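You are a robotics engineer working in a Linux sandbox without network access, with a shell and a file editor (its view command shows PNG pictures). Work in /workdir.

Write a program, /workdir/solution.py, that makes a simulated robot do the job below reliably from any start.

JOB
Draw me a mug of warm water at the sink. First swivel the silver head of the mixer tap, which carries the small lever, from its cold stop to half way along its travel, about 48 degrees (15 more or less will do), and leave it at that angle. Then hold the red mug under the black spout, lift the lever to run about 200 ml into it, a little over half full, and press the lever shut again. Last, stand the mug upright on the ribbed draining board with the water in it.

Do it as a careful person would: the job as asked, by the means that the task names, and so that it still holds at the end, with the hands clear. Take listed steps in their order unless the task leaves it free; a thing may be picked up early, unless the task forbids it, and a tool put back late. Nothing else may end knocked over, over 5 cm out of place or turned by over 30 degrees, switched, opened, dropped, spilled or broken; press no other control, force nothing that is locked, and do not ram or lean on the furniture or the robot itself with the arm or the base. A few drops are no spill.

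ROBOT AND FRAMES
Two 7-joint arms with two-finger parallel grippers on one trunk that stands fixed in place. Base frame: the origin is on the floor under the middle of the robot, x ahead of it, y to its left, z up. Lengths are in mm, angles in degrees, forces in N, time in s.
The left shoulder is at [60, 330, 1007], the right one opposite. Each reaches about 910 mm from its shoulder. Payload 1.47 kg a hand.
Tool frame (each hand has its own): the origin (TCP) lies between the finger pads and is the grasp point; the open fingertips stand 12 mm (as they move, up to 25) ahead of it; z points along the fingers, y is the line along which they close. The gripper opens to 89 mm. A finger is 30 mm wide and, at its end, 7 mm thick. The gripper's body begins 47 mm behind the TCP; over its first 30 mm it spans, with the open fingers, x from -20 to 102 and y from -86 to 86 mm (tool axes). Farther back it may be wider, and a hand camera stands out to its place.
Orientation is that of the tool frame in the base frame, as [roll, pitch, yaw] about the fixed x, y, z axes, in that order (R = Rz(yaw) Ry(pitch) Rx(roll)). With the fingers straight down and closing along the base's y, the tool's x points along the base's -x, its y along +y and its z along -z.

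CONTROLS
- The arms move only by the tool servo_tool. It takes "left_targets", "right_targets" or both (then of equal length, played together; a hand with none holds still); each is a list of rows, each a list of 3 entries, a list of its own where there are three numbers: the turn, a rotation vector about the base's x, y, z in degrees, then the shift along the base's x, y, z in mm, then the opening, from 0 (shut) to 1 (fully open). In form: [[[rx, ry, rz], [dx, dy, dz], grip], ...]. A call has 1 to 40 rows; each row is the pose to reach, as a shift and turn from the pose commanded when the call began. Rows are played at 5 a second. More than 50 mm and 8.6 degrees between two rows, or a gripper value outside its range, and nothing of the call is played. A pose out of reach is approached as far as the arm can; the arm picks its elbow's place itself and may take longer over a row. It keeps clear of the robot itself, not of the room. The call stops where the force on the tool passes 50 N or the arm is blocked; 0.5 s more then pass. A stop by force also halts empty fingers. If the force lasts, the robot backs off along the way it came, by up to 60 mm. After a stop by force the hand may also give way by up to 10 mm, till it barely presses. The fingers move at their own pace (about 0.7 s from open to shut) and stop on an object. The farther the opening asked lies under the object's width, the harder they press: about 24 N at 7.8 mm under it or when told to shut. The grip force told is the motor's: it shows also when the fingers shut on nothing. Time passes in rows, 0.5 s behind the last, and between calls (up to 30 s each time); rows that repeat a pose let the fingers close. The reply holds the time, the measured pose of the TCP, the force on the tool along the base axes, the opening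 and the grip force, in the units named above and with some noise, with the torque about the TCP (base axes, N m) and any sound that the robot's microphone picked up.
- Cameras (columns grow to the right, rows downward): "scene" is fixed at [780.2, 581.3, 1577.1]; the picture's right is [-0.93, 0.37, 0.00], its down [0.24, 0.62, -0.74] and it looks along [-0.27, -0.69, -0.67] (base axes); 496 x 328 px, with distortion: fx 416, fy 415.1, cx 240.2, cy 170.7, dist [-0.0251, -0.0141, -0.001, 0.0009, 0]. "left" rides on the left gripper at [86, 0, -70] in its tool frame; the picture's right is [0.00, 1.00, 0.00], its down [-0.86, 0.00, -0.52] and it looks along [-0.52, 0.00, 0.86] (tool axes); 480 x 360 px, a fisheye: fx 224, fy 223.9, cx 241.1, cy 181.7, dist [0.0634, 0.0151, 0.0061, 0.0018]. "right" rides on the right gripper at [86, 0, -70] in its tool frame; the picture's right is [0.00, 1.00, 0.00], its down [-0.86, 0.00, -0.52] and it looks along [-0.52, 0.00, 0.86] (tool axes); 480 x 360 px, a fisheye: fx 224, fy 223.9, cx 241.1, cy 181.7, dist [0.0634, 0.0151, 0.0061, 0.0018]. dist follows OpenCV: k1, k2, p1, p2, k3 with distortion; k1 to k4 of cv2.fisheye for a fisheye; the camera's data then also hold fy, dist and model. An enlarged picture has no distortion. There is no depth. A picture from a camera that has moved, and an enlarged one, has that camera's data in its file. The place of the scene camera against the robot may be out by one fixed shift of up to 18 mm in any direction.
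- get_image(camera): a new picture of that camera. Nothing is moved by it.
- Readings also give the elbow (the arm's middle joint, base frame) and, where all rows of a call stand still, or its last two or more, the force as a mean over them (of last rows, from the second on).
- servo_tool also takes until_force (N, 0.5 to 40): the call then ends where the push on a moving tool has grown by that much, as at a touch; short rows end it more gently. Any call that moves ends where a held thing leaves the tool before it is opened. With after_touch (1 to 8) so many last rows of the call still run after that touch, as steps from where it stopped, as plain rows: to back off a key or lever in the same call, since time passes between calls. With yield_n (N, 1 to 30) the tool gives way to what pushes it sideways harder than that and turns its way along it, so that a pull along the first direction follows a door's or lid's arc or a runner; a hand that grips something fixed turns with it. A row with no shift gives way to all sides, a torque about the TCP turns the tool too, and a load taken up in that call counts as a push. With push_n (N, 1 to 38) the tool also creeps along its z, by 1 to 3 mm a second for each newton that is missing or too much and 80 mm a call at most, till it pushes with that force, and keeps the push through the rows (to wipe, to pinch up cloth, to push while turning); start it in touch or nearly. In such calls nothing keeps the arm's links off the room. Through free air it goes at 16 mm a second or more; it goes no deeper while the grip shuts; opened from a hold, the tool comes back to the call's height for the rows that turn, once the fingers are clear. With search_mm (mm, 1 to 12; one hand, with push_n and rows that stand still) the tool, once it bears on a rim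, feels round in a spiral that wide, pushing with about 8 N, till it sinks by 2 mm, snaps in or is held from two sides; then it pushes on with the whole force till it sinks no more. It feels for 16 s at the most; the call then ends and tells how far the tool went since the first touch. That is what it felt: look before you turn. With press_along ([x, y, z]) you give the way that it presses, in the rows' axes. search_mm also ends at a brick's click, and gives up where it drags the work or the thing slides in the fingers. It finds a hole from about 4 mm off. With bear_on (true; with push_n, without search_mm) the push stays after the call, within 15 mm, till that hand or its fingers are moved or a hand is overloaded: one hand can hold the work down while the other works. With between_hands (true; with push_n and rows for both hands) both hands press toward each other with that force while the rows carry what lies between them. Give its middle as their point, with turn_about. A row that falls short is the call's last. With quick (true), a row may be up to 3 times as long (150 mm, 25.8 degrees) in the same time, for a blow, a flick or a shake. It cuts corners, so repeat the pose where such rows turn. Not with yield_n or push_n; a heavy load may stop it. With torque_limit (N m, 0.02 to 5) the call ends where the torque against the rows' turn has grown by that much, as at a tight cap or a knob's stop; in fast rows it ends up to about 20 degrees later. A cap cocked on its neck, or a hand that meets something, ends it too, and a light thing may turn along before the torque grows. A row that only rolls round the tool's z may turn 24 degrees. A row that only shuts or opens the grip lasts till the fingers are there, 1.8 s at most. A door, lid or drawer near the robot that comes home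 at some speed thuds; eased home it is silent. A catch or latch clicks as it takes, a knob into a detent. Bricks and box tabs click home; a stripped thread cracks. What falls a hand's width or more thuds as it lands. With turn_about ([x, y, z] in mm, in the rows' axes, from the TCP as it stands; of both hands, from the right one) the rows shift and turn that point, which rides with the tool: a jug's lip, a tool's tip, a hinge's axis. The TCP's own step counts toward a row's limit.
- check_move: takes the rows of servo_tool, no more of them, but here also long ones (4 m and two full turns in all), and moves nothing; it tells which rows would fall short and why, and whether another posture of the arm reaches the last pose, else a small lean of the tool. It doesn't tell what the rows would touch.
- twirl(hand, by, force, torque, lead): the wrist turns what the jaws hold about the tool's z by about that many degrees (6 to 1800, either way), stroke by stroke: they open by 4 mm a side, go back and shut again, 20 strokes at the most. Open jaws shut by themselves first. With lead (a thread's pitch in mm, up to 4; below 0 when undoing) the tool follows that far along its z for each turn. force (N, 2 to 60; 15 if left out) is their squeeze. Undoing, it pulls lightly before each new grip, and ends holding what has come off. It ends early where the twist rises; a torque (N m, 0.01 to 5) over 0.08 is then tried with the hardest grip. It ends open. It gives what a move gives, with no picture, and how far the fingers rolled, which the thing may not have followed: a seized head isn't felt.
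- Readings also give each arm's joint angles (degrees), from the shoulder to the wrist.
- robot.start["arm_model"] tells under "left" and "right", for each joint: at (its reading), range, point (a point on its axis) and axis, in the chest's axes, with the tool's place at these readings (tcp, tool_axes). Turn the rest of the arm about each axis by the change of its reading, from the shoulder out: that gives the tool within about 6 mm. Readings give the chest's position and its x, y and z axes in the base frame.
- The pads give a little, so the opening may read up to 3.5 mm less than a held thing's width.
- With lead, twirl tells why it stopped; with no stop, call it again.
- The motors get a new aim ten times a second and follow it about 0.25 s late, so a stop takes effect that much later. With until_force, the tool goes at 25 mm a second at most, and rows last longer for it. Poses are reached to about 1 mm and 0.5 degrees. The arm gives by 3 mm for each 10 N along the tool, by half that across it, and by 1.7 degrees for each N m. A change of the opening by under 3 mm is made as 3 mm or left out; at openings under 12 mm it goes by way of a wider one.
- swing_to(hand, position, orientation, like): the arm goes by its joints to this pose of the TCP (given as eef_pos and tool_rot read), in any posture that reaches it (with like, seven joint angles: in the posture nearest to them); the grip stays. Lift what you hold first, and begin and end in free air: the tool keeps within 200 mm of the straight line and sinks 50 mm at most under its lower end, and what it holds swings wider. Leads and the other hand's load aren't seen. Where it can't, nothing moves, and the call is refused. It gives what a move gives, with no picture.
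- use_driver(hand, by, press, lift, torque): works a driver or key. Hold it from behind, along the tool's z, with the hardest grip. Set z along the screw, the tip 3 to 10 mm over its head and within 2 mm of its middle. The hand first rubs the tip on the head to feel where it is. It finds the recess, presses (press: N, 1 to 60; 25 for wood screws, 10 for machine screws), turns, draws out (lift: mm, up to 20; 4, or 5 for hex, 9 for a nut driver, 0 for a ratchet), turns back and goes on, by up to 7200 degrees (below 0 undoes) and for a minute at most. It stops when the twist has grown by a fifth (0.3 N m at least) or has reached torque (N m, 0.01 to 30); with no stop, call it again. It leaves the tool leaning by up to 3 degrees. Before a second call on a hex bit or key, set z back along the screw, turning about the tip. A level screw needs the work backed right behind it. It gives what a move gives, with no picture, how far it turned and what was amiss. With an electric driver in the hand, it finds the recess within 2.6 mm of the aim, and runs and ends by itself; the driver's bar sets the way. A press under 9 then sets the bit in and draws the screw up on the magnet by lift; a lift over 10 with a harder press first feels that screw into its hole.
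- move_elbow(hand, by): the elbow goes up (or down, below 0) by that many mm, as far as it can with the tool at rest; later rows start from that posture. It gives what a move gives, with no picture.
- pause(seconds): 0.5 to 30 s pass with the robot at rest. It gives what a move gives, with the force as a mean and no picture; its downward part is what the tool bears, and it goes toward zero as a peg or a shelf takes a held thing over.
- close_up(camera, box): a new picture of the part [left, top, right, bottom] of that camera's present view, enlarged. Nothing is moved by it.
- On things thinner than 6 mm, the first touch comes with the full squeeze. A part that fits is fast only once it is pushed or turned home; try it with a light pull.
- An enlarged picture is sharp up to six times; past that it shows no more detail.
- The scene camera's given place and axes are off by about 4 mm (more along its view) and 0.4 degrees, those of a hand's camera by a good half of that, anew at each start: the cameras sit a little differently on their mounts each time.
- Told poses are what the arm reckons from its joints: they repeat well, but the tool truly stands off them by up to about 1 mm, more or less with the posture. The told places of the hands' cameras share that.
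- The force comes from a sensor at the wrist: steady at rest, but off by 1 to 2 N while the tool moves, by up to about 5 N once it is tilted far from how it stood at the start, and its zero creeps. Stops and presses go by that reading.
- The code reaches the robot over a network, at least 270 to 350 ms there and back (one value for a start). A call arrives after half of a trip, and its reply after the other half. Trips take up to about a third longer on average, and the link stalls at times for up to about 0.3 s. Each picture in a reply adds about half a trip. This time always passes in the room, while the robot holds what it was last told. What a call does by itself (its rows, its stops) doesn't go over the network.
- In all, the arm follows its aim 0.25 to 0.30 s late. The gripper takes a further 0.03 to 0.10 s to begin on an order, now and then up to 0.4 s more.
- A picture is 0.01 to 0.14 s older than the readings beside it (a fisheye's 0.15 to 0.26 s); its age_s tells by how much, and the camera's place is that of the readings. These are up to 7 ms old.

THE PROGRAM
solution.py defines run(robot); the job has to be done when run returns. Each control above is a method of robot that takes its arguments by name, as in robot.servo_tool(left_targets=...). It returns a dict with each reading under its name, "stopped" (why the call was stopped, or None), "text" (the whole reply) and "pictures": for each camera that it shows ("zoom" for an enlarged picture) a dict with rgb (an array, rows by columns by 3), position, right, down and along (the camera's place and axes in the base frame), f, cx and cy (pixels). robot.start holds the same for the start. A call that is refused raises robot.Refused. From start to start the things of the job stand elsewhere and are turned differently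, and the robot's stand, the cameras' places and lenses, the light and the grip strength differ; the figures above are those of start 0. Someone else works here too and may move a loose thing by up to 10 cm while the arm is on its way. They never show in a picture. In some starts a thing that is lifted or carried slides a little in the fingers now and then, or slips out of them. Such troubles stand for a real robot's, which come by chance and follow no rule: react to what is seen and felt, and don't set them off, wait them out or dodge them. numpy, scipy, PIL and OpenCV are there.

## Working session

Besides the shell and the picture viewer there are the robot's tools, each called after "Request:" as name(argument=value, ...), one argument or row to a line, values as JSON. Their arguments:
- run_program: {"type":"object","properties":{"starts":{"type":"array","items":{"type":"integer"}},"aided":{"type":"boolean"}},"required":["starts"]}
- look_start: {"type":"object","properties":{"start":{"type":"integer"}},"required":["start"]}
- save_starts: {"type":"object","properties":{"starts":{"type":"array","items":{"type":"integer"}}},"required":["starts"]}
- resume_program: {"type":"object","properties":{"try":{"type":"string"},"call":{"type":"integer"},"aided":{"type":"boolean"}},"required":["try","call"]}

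Start 0 reads:
time: 0.0
left_eef_pos: [372.6, 120.2, 1229.6]
left_tool_rot: [-180.0, 0.0, -180.0]
left_force: [0.0, 0.0, 0.0]
left_moment: [0.0, 0.0, 0.0]
left_finger_gap: 88.9
left_gripper_force: 0.2
left_joint angles: [40.0, -11.3, -5.0, 84.7, -1.0, 106.5, -145.1]
left_elbow: [57.9, 337.0, 1305.0]
right_eef_pos: [366.3, -138.5, 1205.0]
right_tool_rot: [180.0, 0.0, 180.0]
right_force: [0.0, 0.0, 0.0]
right_moment: [0.0, 0.0, 0.0]
right_finger_gap: 88.9
right_gripper_force: 0.1
right_joint angles: [61.8, -18.2, -22.1, 94.0, -6.9, 102.9, -140.8]
right_elbow: [55.9, -379.0, 1300.9]
chest position: [-0.0, -0.0, 1007.0]
chest axes: [[1.0, -0.0002, 0.0], [0.0002, 1.0, 0.0], [0.0, 0.0, 1.0]]
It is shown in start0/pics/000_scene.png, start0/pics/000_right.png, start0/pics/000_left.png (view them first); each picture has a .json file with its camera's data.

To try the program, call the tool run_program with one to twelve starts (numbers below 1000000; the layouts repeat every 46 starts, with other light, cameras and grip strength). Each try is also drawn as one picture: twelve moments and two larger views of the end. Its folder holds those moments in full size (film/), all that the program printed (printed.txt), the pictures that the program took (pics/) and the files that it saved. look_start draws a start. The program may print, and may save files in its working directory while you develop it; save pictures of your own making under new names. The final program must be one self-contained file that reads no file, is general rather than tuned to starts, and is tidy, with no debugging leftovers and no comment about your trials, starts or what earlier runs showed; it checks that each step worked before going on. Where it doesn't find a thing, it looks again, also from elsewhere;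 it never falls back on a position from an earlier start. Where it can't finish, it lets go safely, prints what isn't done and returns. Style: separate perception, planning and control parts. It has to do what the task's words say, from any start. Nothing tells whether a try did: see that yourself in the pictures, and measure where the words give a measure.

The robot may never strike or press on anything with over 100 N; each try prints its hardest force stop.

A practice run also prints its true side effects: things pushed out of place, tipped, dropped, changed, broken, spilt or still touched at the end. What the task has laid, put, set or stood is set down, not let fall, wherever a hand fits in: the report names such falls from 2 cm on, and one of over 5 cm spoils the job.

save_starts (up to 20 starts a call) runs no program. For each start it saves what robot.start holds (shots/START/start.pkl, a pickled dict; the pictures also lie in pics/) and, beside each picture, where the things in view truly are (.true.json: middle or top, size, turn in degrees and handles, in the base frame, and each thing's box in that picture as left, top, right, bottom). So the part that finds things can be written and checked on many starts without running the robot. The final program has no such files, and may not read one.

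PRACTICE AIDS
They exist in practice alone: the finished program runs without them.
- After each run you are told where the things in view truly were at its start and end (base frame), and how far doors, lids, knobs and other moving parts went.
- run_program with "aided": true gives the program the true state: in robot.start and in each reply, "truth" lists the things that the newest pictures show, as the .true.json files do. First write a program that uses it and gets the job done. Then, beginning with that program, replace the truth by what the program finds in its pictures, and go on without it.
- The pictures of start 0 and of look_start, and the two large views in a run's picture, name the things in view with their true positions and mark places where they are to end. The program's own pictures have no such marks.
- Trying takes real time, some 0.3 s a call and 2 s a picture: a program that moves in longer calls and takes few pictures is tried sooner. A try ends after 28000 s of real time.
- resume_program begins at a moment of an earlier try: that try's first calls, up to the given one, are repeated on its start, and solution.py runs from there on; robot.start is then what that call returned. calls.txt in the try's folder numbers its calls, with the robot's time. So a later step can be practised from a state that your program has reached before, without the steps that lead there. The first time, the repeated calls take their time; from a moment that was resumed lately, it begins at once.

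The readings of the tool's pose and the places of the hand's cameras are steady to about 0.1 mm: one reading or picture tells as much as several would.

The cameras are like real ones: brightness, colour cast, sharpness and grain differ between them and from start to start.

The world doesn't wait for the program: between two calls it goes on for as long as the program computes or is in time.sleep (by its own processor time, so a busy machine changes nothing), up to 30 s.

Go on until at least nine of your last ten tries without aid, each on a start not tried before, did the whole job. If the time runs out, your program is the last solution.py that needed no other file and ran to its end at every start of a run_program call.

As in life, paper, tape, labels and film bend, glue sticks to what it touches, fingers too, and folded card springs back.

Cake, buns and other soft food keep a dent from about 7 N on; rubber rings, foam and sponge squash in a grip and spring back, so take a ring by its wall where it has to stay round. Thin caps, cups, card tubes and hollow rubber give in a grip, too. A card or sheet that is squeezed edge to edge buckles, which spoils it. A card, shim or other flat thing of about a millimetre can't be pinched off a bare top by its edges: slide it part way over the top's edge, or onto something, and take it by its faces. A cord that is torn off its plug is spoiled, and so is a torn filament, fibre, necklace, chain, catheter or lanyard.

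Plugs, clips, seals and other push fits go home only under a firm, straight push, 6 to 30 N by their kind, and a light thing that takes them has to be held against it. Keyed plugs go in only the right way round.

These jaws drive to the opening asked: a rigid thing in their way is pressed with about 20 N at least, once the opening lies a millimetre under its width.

```bash
cd /workdir && ls -laR . | head -50 && cat start0/pics/*.json && nproc && free -g && python3 -V
```

```text
.:
total 16
drwxr-xr-x  4 agent agent 4096 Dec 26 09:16 .
drwxr-xr-x 22 root  root  4096 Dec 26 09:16 ..
drwxr-xr-x  2 agent agent 4096 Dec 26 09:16 pics
drwxr-xr-x  3 agent agent 4096 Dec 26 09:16 start0

./pics:
total 8
drwxr-xr-x 2 agent agent 4096 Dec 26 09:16 .
drwxr-xr-x 4 agent agent 4096 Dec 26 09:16 ..

./start0:
total 12
drwxr-xr-x 3 agent agent 4096 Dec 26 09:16 .
drwxr-xr-x 4 agent agent 4096 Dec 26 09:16 ..
drwxr-xr-x 2 agent agent 4096 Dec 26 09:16 pics

./start0/pics:
total 760
drwxr-xr-x 2 agent agent   4096 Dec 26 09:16 .
drwxr-xr-x 3 agent agent   4096 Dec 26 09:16 ..
-rw-r--r-- 1 agent agent    264 Jan  1  1970 000_left.json
-rw-r--r-- 1 agent agent 258521 Jan  1  1970 000_left.png
-rw-r--r-- 1 agent agent    268 Jan  1  1970 000_right.json
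-rw-r--r-- 1 agent agent 251107 Jan  1  1970 000_right.png
-rw-r--r-- 1 agent agent    273 Jan  1  1970 000_scene.json
-rw-r--r-- 1 agent agent 240491 Jan  1  1970 000_scene.png
{"position": [287.2, 121.2, 1300.2], "right": [-0.002, 1.0, -0.0], "down": [0.8556, 0.0017, 0.5176], "along": [0.5176, 0.001, -0.8556], "f": 224.0, "cx": 241.1, "cy": 181.7, "fy": 223.9, "dist": [0.0634, 0.0151, 0.0061, 0.0018], "model": "fisheye", "age_s": 0.176}{"position": [280.9, -138.8, 1275.9], "right": [-0.0011, 1.0, -0.0007], "down": [0.8557, 0.0013, 0.5174], "along": [0.5174, -0.0, -0.8557], "f": 224.0, "cx": 241.1, "cy": 181.7, "fy": 223.9, "dist": [0.0634, 0.0151, 0.0061, 0.0018], "model": "fisheye", "age_s": 0.212}{"position": [780.2, 581.3, 1577.1], "right": [-0.9301, 0.3672, 0.0], "down": [0.245, 0.6206, -0.7448], "along": [-0.2735, -0.6928, -0.6673], "f": 416.0, "cx": 240.2, "cy": 170.7, "fy": 415.1, "dist": [-0.0251, -0.0141, -0.001, 0.0009, 0], "model": "radial", "age_s": 0.08}2
               total        used        free      shared  buff/cache   available
Mem:               3           0           3           0           0           3
Swap:              0           0           0
Python 3.13.15
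```

View /workdir/start0/pics/000_scene.png

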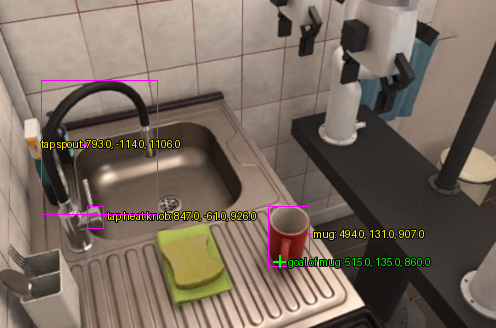

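View /workdir/start0/pics/000_right.png

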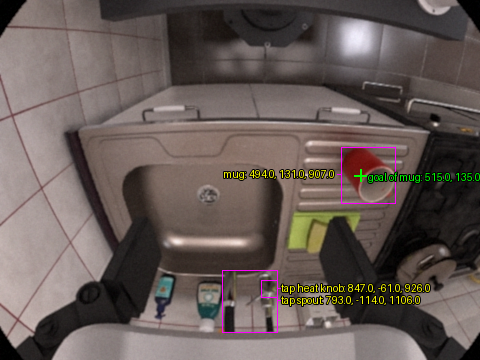

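View /workdir/start0/pics/000_left.png

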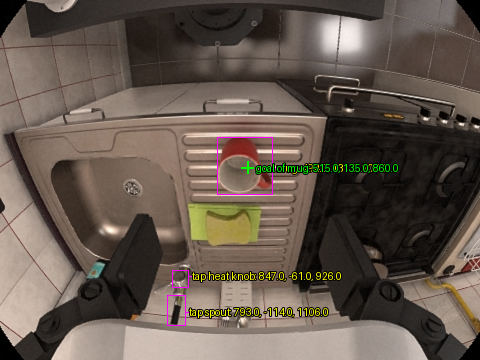

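Request:
save_starts(
  starts=[0,1,2,3,4,5,6,7,8,9,10,11,12,13,14,15,16,17,18,19],
)

```text
shots/0: start.pkl, pics/000_scene.true.json, pics/000_right.true.json, pics/000_left.true.json
shots/1: start.pkl, pics/000_scene.true.json, pics/000_right.true.json, pics/000_left.true.json
shots/2: start.pkl, pics/000_scene.true.json, pics/000_right.true.json, pics/000_left.true.json
shots/3: start.pkl, pics/000_scene.true.json, pics/000_right.true.json, pics/000_left.true.json
shots/4: start.pkl, pics/000_scene.true.json, pics/000_right.true.json, pics/000_left.true.json
shots/5: start.pkl, pics/000_scene.true.json, pics/000_right.true.json, pics/000_left.true.json
shots/6: start.pkl, pics/000_scene.true.json, pics/000_right.true.json, pics/000_left.true.json
shots/7: start.pkl, pics/000_scene.true.json, pics/000_right.true.json, pics/000_left.true.json
shots/8: start.pkl, pics/000_scene.true.json, pics/000_right.true.json, pics/000_left.true.json
shots/9: start.pkl, pics/000_scene.true.json, pics/000_right.true.json, pics/000_left.true.json
shots/10: start.pkl, pics/000_scene.true.json, pics/000_right.true.json, pics/000_left.true.json
shots/11: start.pkl, pics/000_scene.true.json, pics/000_right.true.json, pics/000_left.true.json
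shots/12: start.pkl, pics/000_scene.true.json, pics/000_right.true.json, pics/000_left.true.json
shots/13: start.pkl, pics/000_scene.true.json, pics/000_right.true.json, pics/000_left.true.json
shots/14: start.pkl, pics/000_scene.true.json, pics/000_right.true.json, pics/000_left.true.json
shots/15: start.pkl, pics/000_scene.true.json, pics/000_right.true.json, pics/000_left.true.json
shots/16: start.pkl, pics/000_scene.true.json, pics/000_right.true.json, pics/000_left.true.json
shots/17: start.pkl, pics/000_scene.true.json, pics/000_right.true.json, pics/000_left.true.json
shots/18: start.pkl, pics/000_scene.true.json, pics/000_right.true.json, pics/000_left.true.json
shots/19: start.pkl, pics/000_scene.true.json, pics/000_right.true.json, pics/000_left.true.json
```

Request:
look_start(
  start=1,
)

```text
time: 0.0
left_eef_pos: [356.1, 162.5, 1148.1]
left_tool_rot: [-179.9, 0.2, -179.9]
left_force: [0.0, 0.0, 0.0]
left_moment: [0.0, 0.0, 0.0]
left_finger_gap: 88.9
left_gripper_force: 0.1
left_joint angles: [68.7, -28.8, -27.1, 110.4, -12.7, 95.3, -136.6]
left_elbow: [46.1, 431.9, 1285.9]
right_eef_pos: [367.5, -135.7, 1161.0]
right_tool_rot: [-180.0, 0.1, -180.0]
right_force: [0.0, 0.0, 0.0]
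right_moment: [0.0, 0.0, 0.0]
right_finger_gap: 88.9
right_gripper_force: 0.0
right_joint angles: [58.8, -20.8, -19.8, 104.2, -7.0, 95.5, -140.5]
right_elbow: [45.1, -389.0, 1298.0]
chest position: [-0.0, -0.1, 1007.0]
chest axes: [[1.0, 0.0, 0.0], [0.0, 1.0, 0.0], [0.0, 0.0, 1.0]]
pictures: runs/002_start1/pics/000_scene.png, runs/002_start1/pics/000_right.png, runs/002_start1/pics/000_left.png
```

```bash
cd /workdir && ls shots/0 shots/0/pics && for i in 0 1 2; do echo == $i; cat shots/$i/pics/000_scene.true.json; echo; done; cat shots/0/pics/000_left.true.json; python3 -c "
import pickle
d=pickle.load(open('shots/0/start.pkl','rb'))
for k,v in d.items():
    if k=='pictures':
        for c,p in v.items(): print(c,{a:(b if a!='rgb' else b.shape) for a,b in p.items()})
    else: print(k,':',v)
"; pip list 2>/dev/null
```

```text
shots/0:
pics
start.pkl

shots/0/pics:
000_left.json
000_left.png
000_left.true.json
000_right.json
000_right.png
000_right.true.json
000_scene.json
000_scene.png
000_scene.true.json
== 0
{"time_s": 0.0, "things": [{"name": "tap heat knob", "centre": [847.0, -61.0, 926.0], "handles": [[845.0, -61.0, 926.0]], "moves": "turns", "axis": [-1.0, 0.0, 0.0], "pivot": [858.0, -61.0, 926.0], "now": -0.0, "shut_open": [0.0, 95.0], "box": [87, 206, 103, 228]}, {"name": "mug", "centre": [494.0, 131.0, 907.0], "size": [116.0, 78.0, 95.0], "yaw": 57.0, "tilt": 0, "foot_top_z": [860.0, 955.0], "handles": [[523.0, 176.0, 915.0]], "box": [268, 206, 309, 266]}, {"name": "draining board", "top": [515.0, 135.0, 860.0], "size": [260.0, 170.0], "yaw": -90.0}, {"name": "tap spout", "centre": [793.0, -114.0, 1106.0], "handles": [[700.0, -162.0, 1020.0]], "moves": "turns", "axis": [0.0, 0.0, 1.0], "pivot": [893.0, -63.0, 970.0], "now": 0.0, "shut_open": [-100.0, 60.0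], "box": [41, 80, 157, 214]}]}
== 1
{"time_s": 0.0, "things": [{"name": "tap heat knob", "centre": [747.0, -60.0, 926.0], "handles": [[745.0, -60.0, 926.0]], "moves": "turns", "axis": [-1.0, 0.0, 0.0], "pivot": [758.0, -60.0, 926.0], "now": -0.0, "shut_open": [0.0, 95.0], "box": [74, 176, 89, 196]}, {"name": "mug", "centre": [426.0, 245.0, 907.0], "size": [116.0, 78.0, 95.0], "yaw": 169.0, "tilt": 0, "foot_top_z": [860.0, 955.0], "handles": [[374.0, 255.0, 915.0]], "box": [225, 260, 292, 326]}, {"name": "draining board", "top": [415.0, 135.0, 860.0], "size": [260.0, 170.0], "yaw": -90.0}, {"name": "tap spout", "centre": [693.0, -114.0, 1106.0], "handles": [[600.0, -161.0, 1020.0]], "moves": "turns", "axis": [0.0, 0.0, 1.0], "pivot": [793.0, -62.0, 970.0], "now": 0.0, "shut_open": [-100.0, 60.0], "box": [25, 51, 152, 179]}, {"name": "sponge", "centre": [583.0, 86.0, 880.0], "corners": [[629.0, 36.0, 877.0], [626.0, 136.0, 877.0], [529.0, 129.0, 881.0], [533.0, 38.0, 874.0]], "top_z": 893.0, "box": [137, 217, 195, 272]}, {"name": "sponge cloth", "centre": [581.0, 76.0, 865.0], "corners": [[639.0, 163.0, 865.0], [525.0, 167.0, 862.0], [519.0, -12.0, 862.0], [633.0, -16.0, 866.0]], "top_z": 877.0, "own_corners": [[525.0, 167.0, 862.0], [519.0, -12.0, 862.0], [527.0, -10.0, 866.0], [533.0, 168.0, 866.0]], "lies_open": 0.53, "box": [137, 207, 199, 286]}, {"name": "small burner cap", "centre": [455.0, 449.0, 864.0], "size": [58.0, 58.0, 5.0], "yaw": -90.0, "tilt": 0, "foot_top_z": [862.0, 867.0]}, {"name": "pan support", "centre": [455.0, 449.0, 862.0], "size": [191.0, 183.0, 28.0], "yaw": -90.0, "tilt": 0, "foot_top_z": [848.0, 876.0]}, {"name": "oven knob", "centre": [287.0, 375.0, 790.0], "handles": [[278.0, 375.0, 790.0]], "moves": "turns", "axis": [1.0, 0.0, 0.0], "pivot":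 [290.0, 375.0, 790.0], "now": 0.0, "shut_open": [0.0, 240.0]}, {"name": "tap lever", "centre": [749.0, -103.0, 961.0], "handles": [[749.0, -110.0, 967.0]], "moves": "turns", "axis": [0.0, -0.64, -0.77], "pivot": [749.0, -60.0, 926.0], "now": 0.0, "shut_open": [0.0, 30.0], "box": [74, 147, 81, 177]}]}
== 2
{"time_s": 0.0, "things": [{"name": "tap heat knob", "centre": [747.0, -60.0, 926.0], "handles": [[745.0, -60.0, 926.0]], "moves": "turns", "axis": [-1.0, 0.0, 0.0], "pivot": [758.0, -60.0, 926.0], "now": -0.0, "shut_open": [0.0, 95.0], "box": [81, 199, 98, 222]}, {"name": "mug", "centre": [397.0, 134.0, 907.0], "size": [116.0, 78.0, 95.0], "yaw": 107.0, "tilt": 0, "foot_top_z": [860.0, 955.0], "handles": [[381.0, 185.0, 915.0]], "box": [262, 209, 312, 269]}, {"name": "draining board", "top": [415.0, 135.0, 860.0], "size": [260.0, 170.0], "yaw": -90.0}, {"name": "tap spout", "centre": [693.0, -114.0, 1106.0], "handles": [[600.0, -161.0, 1020.0]], "moves": "turns", "axis": [0.0, 0.0, 1.0], "pivot": [793.0, -62.0, 970.0], "now": 0.0, "shut_open": [-100.0, 60.0], "box": [30, 66, 156, 206]}, {"name": "sponge", "centre": [583.0, 86.0, 880.0], "corners": [[629.0, 36.0, 877.0], [626.0, 136.0, 877.0], [529.0, 129.0, 881.0], [533.0, 38.0, 874.0]], "top_z": 893.0, "box": [157, 231, 222, 291]}, {"name": "sponge cloth", "centre": [581.0, 76.0, 865.0], "corners": [[639.0, 163.0, 865.0], [525.0, 167.0, 862.0], [519.0, -12.0, 862.0], [633.0, -16.0, 866.0]], "top_z": 877.0, "own_corners": [[525.0, 167.0, 862.0], [519.0, -12.0, 862.0], [527.0, -10.0, 866.0], [533.0, 168.0, 866.0]], "lies_open": 0.53, "box": [153, 219, 230, 308]}]}
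{"time_s": 0.0, "things": [{"name": "tap heat knob", "centre": [847.0, -61.0, 926.0], "handles": [[845.0, -61.0, 926.0]], "moves": "turns", "axis": [-1.0, 0.0, 0.0], "pivot": [858.0, -61.0, 926.0], "now": -0.0, "shut_open": [0.0, 95.0], "box": [172, 270, 188, 287]}, {"name": "mug", "centre": [494.0, 131.0, 907.0], "size": [116.0, 78.0, 95.0], "yaw": 57.0, "tilt": 0, "foot_top_z": [860.0, 955.0], "handles": [[523.0, 176.0, 915.0]], "box": [217, 137, 272, 194]}, {"name": "draining board", "top": [515.0, 135.0, 860.0], "size": [260.0, 170.0], "yaw": -90.0}, {"name": "tap spout", "centre": [793.0, -114.0, 1106.0], "handles": [[700.0, -162.0, 1020.0]], "moves": "turns", "axis": [0.0, 0.0, 1.0], "pivot": [893.0, -63.0, 970.0], "now": 0.0, "shut_open": [-100.0, 60.0], "box": [167, 295, 185, 325]}]}stopped : None
text : time: 0.0
left_eef_pos: [372.6, 120.2, 1229.6]
left_tool_rot: [-180.0, 0.0, -180.0]
left_force: [0.0, 0.0, 0.0]
left_moment: [0.0, 0.0, 0.0]
left_finger_gap: 88.9
left_gripper_force: 0.2
left_joint angles: [40.0, -11.3, -5.0, 84.7, -1.0, 106.5, -145.1]
left_elbow: [57.9, 337.0, 1305.0]
right_eef_pos: [366.3, -138.5, 1205.0]
right_tool_rot: [180.0, 0.0, 180.0]
right_force: [0.0, 0.0, 0.0]
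right_moment: [0.0, 0.0, 0.0]
right_finger_gap: 88.9
right_gripper_force: 0.1
right_joint angles: [61.8, -18.2, -22.1, 94.0, -6.9, 102.9, -140.8]
right_elbow: [55.9, -379.0, 1300.9]
chest position: [-0.0, -0.0, 1007.0]
chest axes: [[1.0, -0.0002, 0.0], [0.0002, 1.0, 0.0], [0.0, 0.0, 1.0]]
time : 0.0
left_eef_pos : [372.6, 120.2, 1229.6]
left_tool_rot : [-180.0, 0.0, -180.0]
left_force : [0.0, 0.0, 0.0]
left_moment : [0.0, 0.0, 0.0]
left_finger_gap : 88.9
left_gripper_force : 0.2
left_joint angles : [40.0, -11.3, -5.0, 84.7, -1.0, 106.5, -145.1]
left_elbow : [57.9, 337.0, 1305.0]
right_eef_pos : [366.3, -138.5, 1205.0]
right_tool_rot : [180.0, 0.0, 180.0]
right_force : [0.0, 0.0, 0.0]
right_moment : [0.0, 0.0, 0.0]
right_finger_gap : 88.9
right_gripper_force : 0.1
right_joint angles : [61.8, -18.2, -22.1, 94.0, -6.9, 102.9, -140.8]
right_elbow : [55.9, -379.0, 1300.9]
chest position : [-0.0, -0.0, 1007.0]
chest axes : [[1.0, -0.0002, 0.0], [0.0002, 1.0, 0.0], [0.0, 0.0, 1.0]]
scene {'position': array([ 780.2,  581.3, 1577.1]), 'right': array([-0.9301,  0.3672,  0.    ]), 'down': array([ 0.245 ,  0.6206, -0.7448]), 'along': array([-0.2735, -0.6928, -0.6673]), 'f': 416.0, 'cx': 240.2, 'cy': 170.7, 'fy': 415.1, 'dist': array([-0.0251, -0.0141, -0.001 ,  0.0009,  0.    ]), 'model': 'radial', 'age_s': 0.08, 'rgb': (328, 496, 3)}
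right {'position': array([ 280.9, -138.8, 1275.9]), 'right': array([-1.1e-03,  1.0e+00, -7.0e-04]), 'down': array([0.8557, 0.0013, 0.5174]), 'along': array([ 0.5174, -0.    , -0.8557]), 'f': 224.0, 'cx': 241.1, 'cy': 181.7, 'fy': 223.9, 'dist': array([0.0634, 0.0151, 0.0061, 0.0018]), 'model': 'fisheye', 'age_s': 0.212, 'rgb': (360, 480, 3)}
left {'position': array([ 287.2,  121.2, 1300.2]), 'right': array([-0.002,  1.   , -0.   ]), 'down': array([0.8556, 0.0017, 0.5176]), 'along': array([ 0.5176,  0.001 , -0.8556]), 'f': 224.0, 'cx': 241.1, 'cy': 181.7, 'fy': 223.9, 'dist': array([0.0634, 0.0151, 0.0061, 0.0018]), 'model': 'fisheye', 'age_s': 0.176, 'rgb': (360, 480, 3)}
arm_model : {'left': {'at': [39.96, -11.31, -4.96, 84.74, -1.01, 106.54, -145.15], 'range': [[-175.0, 175.0], [-116.0, 118.0], [-175.0, 175.0], [-3.0, 181.0], [-175.0, 175.0], [-95.0, 178.0], [-175.0, 175.0]], 'point': [[60.0, 330.0, 0.0], [60.0, 330.0, 0.0], [15.9, 366.9, 287.3], [58.2, 337.4, 297.6], [310.4, 163.7, 469.3], [310.4, 163.7, 469.3], [372.8, 120.3, 372.3]], 'axis': [[0.0, 0.0, -1.0], [0.6422, 0.7665, 0.0], [0.1503, -0.126, -0.9806], [0.5749, 0.818, -0.0169], [-0.7871, 0.5473, -0.2845], [0.5709, 0.821, -0.0001], [0.0001, 0.0, 1.0]], 'slides': [False, False, False, False, False, False, False], 'tcp': [372.8, 120.3, 222.5], 'tool_axes': [[-1.0, -0.0008, 0.0001], [-0.0008, 1.0, 0.0], [-0.0001, 0.0, -1.0]]}, 'right': {'at': [61.78, -18.21, -22.06, 93.98, -6.93, 102.9, -140.82], 'range': [[-175.0, 175.0], [-116.0, 118.0], [-175.0, 175.0], [-3.0, 181.0], [-175.0, 175.0], [-95.0, 178.0], [-175.0, 175.0]], 'point': [[60.0, -330.0, 0.0], [60.0, -330.0, 0.0], [16.7, -410.7, 278.3], [55.9, -379.3, 293.5], [307.4, -186.5, 444.9], [307.4, -186.5, 444.9], [366.3, -138.5, 347.8]], 'axis': [[0.0, 0.0, 1.0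], [-0.8811, 0.4729, 0.0], [-0.1478, -0.2753, 0.9499], [-0.6478, 0.7527, 0.1174], [0.7558, 0.6157, 0.2229], [-0.6316, 0.7753, -0.0002], [-0.0002, -0.0004, -1.0]], 'slides': [False, False, False, False, False, False, False], 'tcp': [366.3, -138.6, 198.1], 'tool_axes': [[-1.0, 0.0001, 0.0002], [0.0001, 1.0, -0.0004], [-0.0002, -0.0004, -1.0]]}}
```

Request:
save_starts(
  starts=[20,21,22,23,24,25,26,27,28,29,30,31,32,33,34,35,36,37,38,39],
)

```text
shots/20: start.pkl, pics/000_scene.true.json, pics/000_right.true.json, pics/000_left.true.json
shots/21: start.pkl, pics/000_scene.true.json, pics/000_right.true.json, pics/000_left.true.json
shots/22: start.pkl, pics/000_scene.true.json, pics/000_right.true.json, pics/000_left.true.json
shots/23: start.pkl, pics/000_scene.true.json, pics/000_right.true.json, pics/000_left.true.json
shots/24: start.pkl, pics/000_scene.true.json, pics/000_right.true.json, pics/000_left.true.json
shots/25: start.pkl, pics/000_scene.true.json, pics/000_right.true.json, pics/000_left.true.json
shots/26: start.pkl, pics/000_scene.true.json, pics/000_right.true.json, pics/000_left.true.json
shots/27: start.pkl, pics/000_scene.true.json, pics/000_right.true.json, pics/000_left.true.json
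shots/28: start.pkl, pics/000_scene.true.json, pics/000_right.true.json, pics/000_left.true.json
shots/29: start.pkl, pics/000_scene.true.json, pics/000_right.true.json, pics/000_left.true.json
shots/30: start.pkl, pics/000_scene.true.json, pics/000_right.true.json, pics/000_left.true.json
shots/31: start.pkl, pics/000_scene.true.json, pics/000_right.true.json, pics/000_left.true.json
shots/32: start.pkl, pics/000_scene.true.json, pics/000_right.true.json, pics/000_left.true.json
shots/33: start.pkl, pics/000_scene.true.json, pics/000_right.true.json, pics/000_left.true.json
shots/34: start.pkl, pics/000_scene.true.json, pics/000_right.true.json, pics/000_left.true.json
shots/35: start.pkl, pics/000_scene.true.json, pics/000_right.true.json, pics/000_left.true.json
shots/36: start.pkl, pics/000_scene.true.json, pics/000_right.true.json, pics/000_left.true.json
shots/37: start.pkl, pics/000_scene.true.json, pics/000_right.true.json, pics/000_left.true.json
shots/38: start.pkl, pics/000_scene.true.json, pics/000_right.true.json, pics/000_left.true.json
shots/39: start.pkl, pics/000_scene.true.json, pics/000_right.true.json, pics/000_left.true.json
```

Request:
save_starts(
  starts=[40,41,42,43,44,45],
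)

```text
shots/40: start.pkl, pics/000_scene.true.json, pics/000_right.true.json, pics/000_left.true.json
shots/41: start.pkl, pics/000_scene.true.json, pics/000_right.true.json, pics/000_left.true.json
shots/42: start.pkl, pics/000_scene.true.json, pics/000_right.true.json, pics/000_left.true.json
shots/43: start.pkl, pics/000_scene.true.json, pics/000_right.true.json, pics/000_left.true.json
shots/44: start.pkl, pics/000_scene.true.json, pics/000_right.true.json, pics/000_left.true.json
shots/45: start.pkl, pics/000_scene.true.json, pics/000_right.true.json, pics/000_left.true.json
```

```bash
cd /workdir && python3 - <<'E'
import json,pickle,numpy as np
for i in range(46):
    T={}
    for c in ['scene','left','right']:
        for t in json.load(open(f'shots/{i}/pics/000_{c}.true.json'))['things']:
            T.setdefault(t['name'],t)
    d=pickle.load(open(f'shots/{i}/start.pkl','rb'))
    g=lambda n,k:T.get(n,{}).get(k)
    print(i,'knob',g('tap heat knob','pivot'),g('tap heat knob','axis'),g('tap heat knob','now'),'mug',g('mug','centre'),g('mug','yaw'),g('mug','size'),'sp',g('tap spout','handles'),g('tap spout','pivot'),g('tap spout','now'),'db',g('draining board','top'),g('draining board','yaw'),'spg',g('sponge','centre'),'cam',d['pictures']['scene']['position'])
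names=set()
for i in range(46):
    for c in ['scene','left','right']:
        for t in json.load(open(f'shots/{i}/pics/000_{c}.true.json'))['things']:
            names.add(t['name'])
print(names)
E
python3 -c "import cv2,scipy,numpy,PIL;print(cv2.__version__,scipy.__version__,numpy.__version__)"; python3 -c "import matplotlib" ; python3 -c "import torch"; python3 -c "import sklearn"; python3 -c "import mujoco"
```

```text
0 knob [858.0, -61.0, 926.0] [-1.0, 0.0, 0.0] -0.0 mug [494.0, 131.0, 907.0] 57.0 [116.0, 78.0, 95.0] sp [[700.0, -162.0, 1020.0]] [893.0, -63.0, 970.0] 0.0 db [515.0, 135.0, 860.0] -90.0 spg None cam [ 780.2  581.3 1577.1]
1 knob [758.0, -60.0, 926.0] [-1.0, 0.0, 0.0] -0.0 mug [426.0, 245.0, 907.0] 169.0 [116.0, 78.0, 95.0] sp [[600.0, -161.0, 1020.0]] [793.0, -62.0, 970.0] 0.0 db [415.0, 135.0, 860.0] -90.0 spg [583.0, 86.0, 880.0] cam [ 539.4  612.5 1588.1]
2 knob [758.0, -60.0, 926.0] [-1.0, 0.0, 0.0] -0.0 mug [397.0, 134.0, 907.0] 107.0 [116.0, 78.0, 95.0] sp [[600.0, -161.0, 1020.0]] [793.0, -62.0, 970.0] 0.0 db [415.0, 135.0, 860.0] -90.0 spg [583.0, 86.0, 880.0] cam [ 641.3  566.8 1601.9]
3 knob [708.0, -11.0, 926.0] [-1.0, 0.0, 0.0] -0.0 mug [294.0, 171.0, 907.0] -6.0 [116.0, 78.0, 95.0] sp [[550.0, -112.0, 1020.0]] [743.0, -13.0, 970.0] 0.0 db [365.0, 185.0, 860.0] -90.0 spg [533.0, 136.0, 880.0] cam [ 665.4 -327.1 1712.2]
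4 knob [758.0, -61.0, 926.0] [-1.0, 0.0, 0.0] -0.0 mug [376.0, 13.0, 907.0] -70.0 [116.0, 78.0, 95.0] sp [[600.0, -162.0, 1020.0]] [793.0, -63.0, 970.0] 0.0 db [415.0, 135.0, 860.0] -90.0 spg [583.0, 86.0, 880.0] cam [ 498.9  590.8 1627.6]
5 knob [758.0, -11.0, 926.0] [-1.0, 0.0, 0.0] -0.0 mug [408.0, 265.0, 907.0] -34.0 [116.0, 78.0, 95.0] sp [[600.0, -112.0, 1020.0]] [793.0, -13.0, 970.0] 0.0 db [415.0, 185.0, 860.0] -90.0 spg [583.0, 136.0, 880.0] cam [ 721.9 -337.8 1696. ]
6 knob [858.0, -61.0, 926.0] [-1.0, 0.0, 0.0] -0.0 mug [438.0, 189.0, 907.0] -100.0 [116.0, 78.0, 95.0] sp [[700.0, -162.0, 1020.0]] [893.0, -63.0, 970.0] 0.0 db [515.0, 135.0, 860.0] -90.0 spg None cam [ 664.6  534.  1689.4]
7 knob [758.0, -111.0, 926.0] [-1.0, 0.0, 0.0] -0.0 mug [384.0, 66.0, 907.0] -169.0 [116.0, 78.0, 95.0] sp [[600.0, -212.0, 1020.0]] [793.0, -113.0, 970.0] 0.0 db [415.0, 85.0, 860.0] -90.0 spg [583.0, 36.0, 880.0] cam [ 731.9  554.1 1523.7]
8 knob [808.0, -11.0, 926.0] [-1.0, 0.0, 0.0] -0.0 mug [469.0, 244.0, 907.0] -138.0 [116.0, 78.0, 95.0] sp [[650.0, -112.0, 1020.0]] [843.0, -13.0, 970.0] 0.0 db [465.0, 185.0, 860.0] -90.0 spg None cam [ 404.   600.9 1613.2]
9 knob [758.0, -111.0, 926.0] [-1.0, 0.0, 0.0] -0.0 mug [424.0, -45.0, 907.0] 37.0 [116.0, 78.0, 95.0] sp [[600.0, -212.0, 1020.0]] [793.0, -113.0, 970.0] 0.0 db [415.0, 85.0, 860.0] -90.0 spg [583.0, 36.0, 880.0] cam [ 712.8  451.8 1629.6]
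10 knob [808.0, -11.0, 926.0] [-1.0, 0.0, 0.0] -0.0 mug [408.0, 144.0, 907.0] 74.0 [116.0, 78.0, 95.0] sp [[650.0, -112.0, 1020.0]] [843.0, -13.0, 970.0] 0.0 db [465.0, 185.0, 860.0] -90.0 spg [633.0, 136.0, 880.0] cam [ 641.6  657.  1584.7]
11 knob [758.0, -61.0, 926.0] [-1.0, 0.0, 0.0] -0.0 mug [411.0, 165.0, 907.0] -125.0 [116.0, 78.0, 95.0] sp [[600.0, -162.0, 1020.0]] [793.0, -63.0, 970.0] 0.0 db [415.0, 135.0, 860.0] -90.0 spg [583.0, 86.0, 880.0] cam [ 367.5  682.5 1473. ]
12 knob [758.0, -61.0, 926.0] [-1.0, 0.0, 0.0] -0.0 mug [440.0, 182.0, 907.0] -99.0 [116.0, 78.0, 95.0] sp [[600.0, -162.0, 1020.0]] [793.0, -63.0, 970.0] 0.0 db [415.0, 135.0, 860.0] -90.0 spg [583.0, 86.0, 880.0] cam [ 753.2  670.4 1940.2]
13 knob [708.0, -10.0, 926.0] [-1.0, 0.0, 0.0] -0.0 mug [363.0, 246.0, 907.0] 130.0 [116.0, 78.0, 95.0] sp [[550.0, -111.0, 1020.0]] [743.0, -12.0, 970.0] 0.0 db [365.0, 185.0, 860.0] -90.0 spg [533.0, 136.0, 880.0] cam [ 639.4  463.7 1697.5]
14 knob [808.0, -10.0, 926.0] [-1.0, 0.0, 0.0] -0.0 mug [487.0, 142.0, 907.0] -23.0 [116.0, 78.0, 95.0] sp [[650.0, -111.0, 1020.0]] [843.0, -12.0, 970.0] 0.0 db [465.0, 185.0, 860.0] -90.0 spg None cam [ 754.   742.4 1933.2]
15 knob [808.0, -10.0, 926.0] [-1.0, 0.0, 0.0] -0.0 mug [440.0, 62.0, 907.0] -105.0 [116.0, 78.0, 95.0] sp [[650.0, -111.0, 1020.0]] [843.0, -12.0, 970.0] 0.0 db [465.0, 185.0, 860.0] -90.0 spg [633.0, 136.0, 880.0] cam [ 571.3  635.7 1609.1]
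16 knob [758.0, -10.0, 926.0] [-1.0, 0.0, 0.0] -0.0 mug [426.0, 243.0, 907.0] 98.0 [116.0, 78.0, 95.0] sp [[600.0, -111.0, 1020.0]] [793.0, -12.0, 970.0] 0.0 db [415.0, 185.0, 860.0] -90.0 spg [583.0, 136.0, 880.0] cam [ 579.3  682.4 1515.3]
17 knob [858.0, -60.0, 926.0] [-1.0, 0.0, 0.0] -0.0 mug [458.0, 217.0, 907.0] 93.0 [116.0, 78.0, 95.0] sp None None None db [515.0, 135.0, 860.0] -90.0 spg [683.0, 86.0, 880.0] cam [ 376.2  728.7 1449. ]
18 knob [708.0, -111.0, 926.0] [-1.0, 0.0, 0.0] -0.0 mug [376.0, 79.0, 907.0] -160.0 [116.0, 78.0, 95.0] sp [[550.0, -212.0, 1020.0]] [743.0, -113.0, 970.0] 0.0 db [365.0, 85.0, 860.0] -90.0 spg [533.0, 36.0, 880.0] cam [ 472.9  589.1 1547. ]
19 knob [808.0, -11.0, 926.0] [-1.0, 0.0, 0.0] -0.0 mug [405.0, 180.0, 907.0] 146.0 [116.0, 78.0, 95.0] sp [[650.0, -112.0, 1020.0]] [843.0, -13.0, 970.0] 0.0 db [465.0, 185.0, 860.0] -90.0 spg [633.0, 136.0, 880.0] cam [ 527.9  602.1 1652.9]
20 knob [808.0, -11.0, 926.0] [-1.0, 0.0, 0.0] -0.0 mug [404.0, 173.0, 907.0] 135.0 [116.0, 78.0, 95.0] sp [[650.0, -112.0, 1020.0]] [843.0, -13.0, 970.0] 0.0 db [465.0, 185.0, 860.0] -90.0 spg [633.0, 136.0, 880.0] cam [ 189.1  666.8 1504.6]
21 knob [758.0, -10.0, 926.0] [-1.0, 0.0, 0.0] -0.0 mug [400.0, 187.0, 907.0] -71.0 [116.0, 78.0, 95.0] sp [[600.0, -111.0, 1020.0]] [793.0, -12.0, 970.0] 0.0 db [415.0, 185.0, 860.0] -90.0 spg [583.0, 136.0, 880.0] cam [ 263.5 1005.6 1671.4]
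22 knob [808.0, -111.0, 926.0] [-1.0, 0.0, 0.0] -0.0 mug [469.0, 203.0, 907.0] -177.0 [116.0, 78.0, 95.0] sp [[650.0, -212.0, 1020.0]] [843.0, -113.0, 970.0] 0.0 db [465.0, 85.0, 860.0] -90.0 spg [633.0, 36.0, 880.0] cam [ 637.2  530.9 1645.3]
23 knob [858.0, -60.0, 926.0] [-1.0, 0.0, 0.0] -0.0 mug [509.0, 94.0, 907.0] 151.0 [116.0, 78.0, 95.0] sp None None None db [515.0, 135.0, 860.0] -90.0 spg None cam [ 328.1  615.6 1525.9]
24 knob [808.0, -111.0, 926.0] [-1.0, 0.0, 0.0] -0.0 mug [439.0, 195.0, 907.0] -27.0 [116.0, 78.0, 95.0] sp [[650.0, -212.0, 1020.0]] [843.0, -113.0, 970.0] 0.0 db [465.0, 85.0, 860.0] -90.0 spg [633.0, 36.0, 880.0] cam [ 750.1  650.8 1496.3]
25 knob [708.0, -61.0, 926.0] [-1.0, 0.0, 0.0] -0.0 mug [344.0, 42.0, 907.0] -121.0 [116.0, 78.0, 95.0] sp [[550.0, -162.0, 1020.0]] [743.0, -63.0, 970.0] 0.0 db [365.0, 135.0, 860.0] -90.0 spg [533.0, 86.0, 880.0] cam [ 624.9 -386.  1696.8]
26 knob [808.0, -111.0, 926.0] [-1.0, 0.0, 0.0] -0.0 mug [406.0, -21.0, 907.0] -112.0 [116.0, 78.0, 95.0] sp [[650.0, -212.0, 1020.0]] [843.0, -113.0, 970.0] 0.0 db [465.0, 85.0, 860.0] -90.0 spg [633.0, 36.0, 880.0] cam [ 735.7  622.6 1472.5]
27 knob [708.0, -11.0, 926.0] [-1.0, 0.0, 0.0] -0.0 mug [381.0, 134.0, 907.0] -171.0 [116.0, 78.0, 95.0] sp [[550.0, -112.0, 1020.0]] [743.0, -13.0, 970.0] 0.0 db [365.0, 185.0, 860.0] -90.0 spg [533.0, 136.0, 880.0] cam [ 661.3  639.3 1525.7]
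28 knob [708.0, -111.0, 926.0] [-1.0, 0.0, 0.0] -0.0 mug [386.0, 24.0, 907.0] -10.0 [116.0, 78.0, 95.0] sp [[550.0, -212.0, 1020.0]] [743.0, -113.0, 970.0] 0.0 db [365.0, 85.0, 860.0] -90.0 spg [533.0, 36.0, 880.0] cam [ 679.4 -439.2 1667.7]
29 knob [758.0, -60.0, 926.0] [-1.0, 0.0, 0.0] -0.0 mug [366.0, 128.0, 907.0] -178.0 [116.0, 78.0, 95.0] sp [[600.0, -161.0, 1020.0]] [793.0, -62.0, 970.0] 0.0 db [415.0, 135.0, 860.0] -90.0 spg [583.0, 86.0, 880.0] cam [ 698.8  600.4 1550.5]
30 knob [808.0, -111.0, 926.0] [-1.0, 0.0, 0.0] -0.0 mug [453.0, 56.0, 907.0] -76.0 [116.0, 78.0, 95.0] sp [[650.0, -212.0, 1020.0]] [843.0, -113.0, 970.0] 0.0 db [465.0, 85.0, 860.0] -90.0 spg [633.0, 36.0, 880.0] cam [ 707.   429.3 1674.2]
31 knob [808.0, -60.0, 926.0] [-1.0, 0.0, 0.0] -0.0 mug [503.0, 58.0, 907.0] -85.0 [116.0, 78.0, 95.0] sp [[650.0, -161.0, 1020.0]] [843.0, -62.0, 970.0] 0.0 db [465.0, 135.0, 860.0] -90.0 spg [633.0, 86.0, 880.0] cam [ 510.3  568.1 1628.5]
32 knob [758.0, -111.0, 926.0] [-1.0, 0.0, 0.0] -0.0 mug [362.0, 182.0, 907.0] -39.0 [116.0, 78.0, 95.0] sp [[600.0, -212.0, 1020.0]] [793.0, -113.0, 970.0] 0.0 db [415.0, 85.0, 860.0] -90.0 spg [583.0, 36.0, 880.0] cam [ 462.8  665.6 1554.4]
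33 knob [808.0, -11.0, 926.0] [-1.0, 0.0, 0.0] -0.0 mug [472.0, 148.0, 907.0] -19.0 [116.0, 78.0, 95.0] sp [[650.0, -112.0, 1020.0]] [843.0, -13.0, 970.0] 0.0 db [465.0, 185.0, 860.0] -90.0 spg [633.0, 136.0, 880.0] cam [ 732.1  711.9 1442.4]
34 knob [858.0, -61.0, 926.0] [-1.0, 0.0, 0.0] -0.0 mug [543.0, 39.0, 907.0] -91.0 [116.0, 78.0, 95.0] sp None None None db [515.0, 135.0, 860.0] -90.0 spg [683.0, 86.0, 880.0] cam [ 767.4  601.7 1551.9]
35 knob [708.0, -61.0, 926.0] [-1.0, 0.0, 0.0] -0.0 mug [361.0, 154.0, 907.0] -76.0 [116.0, 78.0, 95.0] sp [[550.0, -162.0, 1020.0]] [743.0, -63.0, 970.0] 0.0 db [365.0, 135.0, 860.0] -90.0 spg [533.0, 86.0, 880.0] cam [ 451.1  714.3 1431.9]
36 knob [708.0, -10.0, 926.0] [-1.0, 0.0, 0.0] -0.0 mug [389.0, 198.0, 907.0] -87.0 [116.0, 78.0, 95.0] sp [[550.0, -111.0, 1020.0]] [743.0, -12.0, 970.0] 0.0 db [365.0, 185.0, 860.0] -90.0 spg [533.0, 136.0, 880.0] cam [ 683.   642.  1502.8]
37 knob [758.0, -61.0, 926.0] [-1.0, 0.0, 0.0] -0.0 mug [397.0, 179.0, 907.0] -64.0 [116.0, 78.0, 95.0] sp [[600.0, -162.0, 1020.0]] [793.0, -63.0, 970.0] 0.0 db [415.0, 135.0, 860.0] -90.0 spg [583.0, 86.0, 880.0] cam [ 523.5  492.3 1699.5]
38 knob [808.0, -111.0, 926.0] [-1.0, 0.0, 0.0] -0.0 mug [487.0, 177.0, 907.0] -76.0 [116.0, 78.0, 95.0] sp [[650.0, -212.0, 1020.0]] [843.0, -113.0, 970.0] 0.0 db [465.0, 85.0, 860.0] -90.0 spg [633.0, 36.0, 880.0] cam [ 627.6  452.2 1698.4]
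39 knob [758.0, -60.0, 926.0] [-1.0, 0.0, 0.0] -0.0 mug [360.0, 207.0, 907.0] -1.0 [116.0, 78.0, 95.0] sp [[600.0, -161.0, 1020.0]] [793.0, -62.0, 970.0] 0.0 db [415.0, 135.0, 860.0] -90.0 spg [583.0, 86.0, 880.0] cam [ 759.9  498.3 1639.9]
40 knob [858.0, -61.0, 926.0] [-1.0, 0.0, 0.0] -0.0 mug [499.0, 73.0, 907.0] 164.0 [116.0, 78.0, 95.0] sp None None None db [515.0, 135.0, 860.0] -90.0 spg None cam [ 725.7  459.1 1694.5]
41 knob [808.0, -61.0, 926.0] [-1.0, 0.0, 0.0] -0.0 mug [432.0, 38.0, 907.0] -158.0 [116.0, 78.0, 95.0] sp [[650.0, -162.0, 1020.0]] [843.0, -63.0, 970.0] 0.0 db [465.0, 135.0, 860.0] -90.0 spg [633.0, 86.0, 880.0] cam [ 806.5  648.5 1445.8]
42 knob [758.0, -111.0, 926.0] [-1.0, 0.0, 0.0] -0.0 mug [385.0, 69.0, 907.0] 43.0 [116.0, 78.0, 95.0] sp [[600.0, -212.0, 1020.0]] [793.0, -113.0, 970.0] 0.0 db [415.0, 85.0, 860.0] -90.0 spg [583.0, 36.0, 880.0] cam [ 695.  -413.3 1710.6]
43 knob [858.0, -60.0, 926.0] [-1.0, 0.0, 0.0] -0.0 mug [505.0, 130.0, 907.0] 173.0 [116.0, 78.0, 95.0] sp [[700.0, -161.0, 1020.0]] [893.0, -62.0, 970.0] 0.0 db [515.0, 135.0, 860.0] -90.0 spg [683.0, 86.0, 880.0] cam [ 601.8  922.5 1752.6]
44 knob [858.0, -61.0, 926.0] [-1.0, 0.0, 0.0] -0.0 mug [494.0, 102.0, 907.0] -126.0 [116.0, 78.0, 95.0] sp [[700.0, -162.0, 1020.0]] [893.0, -63.0, 970.0] 0.0 db [515.0, 135.0, 860.0] -90.0 spg [683.0, 86.0, 880.0] cam [ 864.3  639.1 1448.4]
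45 knob [708.0, -10.0, 926.0] [-1.0, 0.0, 0.0] -0.0 mug [360.0, 76.0, 907.0] -131.0 [116.0, 78.0, 95.0] sp [[550.0, -111.0, 1020.0]] [743.0, -12.0, 970.0] 0.0 db [365.0, 185.0, 860.0] -90.0 spg [533.0, 136.0, 880.0] cam [ 440.8  723.  1487.2]
{'sponge', 'hand soap bottle', 'oven knob', 'dish spray trigger', 'pot lid', 'sponge cloth', 'small burner cap', 'tap heat knob', 'tap spout', 'pan support', 'mug', 'hand soap pump', 'draining board', 'tap lever'}
4.12.0 1.16.1 2.3.5Traceback (most recent call last):
  File "<string>", line 1, in <module>
    import matplotlib
ModuleNotFoundError: No module named 'matplotlib'
Traceback (most recent call last):
  File "<string>", line 1, in <module>
    import torch
ModuleNotFoundError: No module named 'torch'
Traceback (most recent call last):
  File "<string>", line 1, in <module>
    import sklearn
ModuleNotFoundError: No module named 'sklearn'
```

```bash
cd /workdir && mkdir -p view && python3 - <<'E'
import pickle,numpy as np,cv2
for c in ['scene']:
  for k,rng in enumerate([range(0,12),range(12,24),range(24,36),range(36,46)]):
    ims=[]
    for i in rng:
        d=pickle.load(open(f'shots/{i}/start.pkl','rb'))
        im=d['pictures'][c]['rgb'][:,:,::-1].copy()
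        im=cv2.resize(im,(496,328))
        cv2.putText(im,str(i),(5,20),0,0.7,(0,255,255),2)
        ims.append(im)
    while len(ims)<12: ims.append(ims[0]*0)
    cv2.imwrite(f'view/{c}_{k}.png',np.vstack([np.hstack(ims[r*4:r*4+4]) for r in range(3)]))
E
```

```text
(no output)
```

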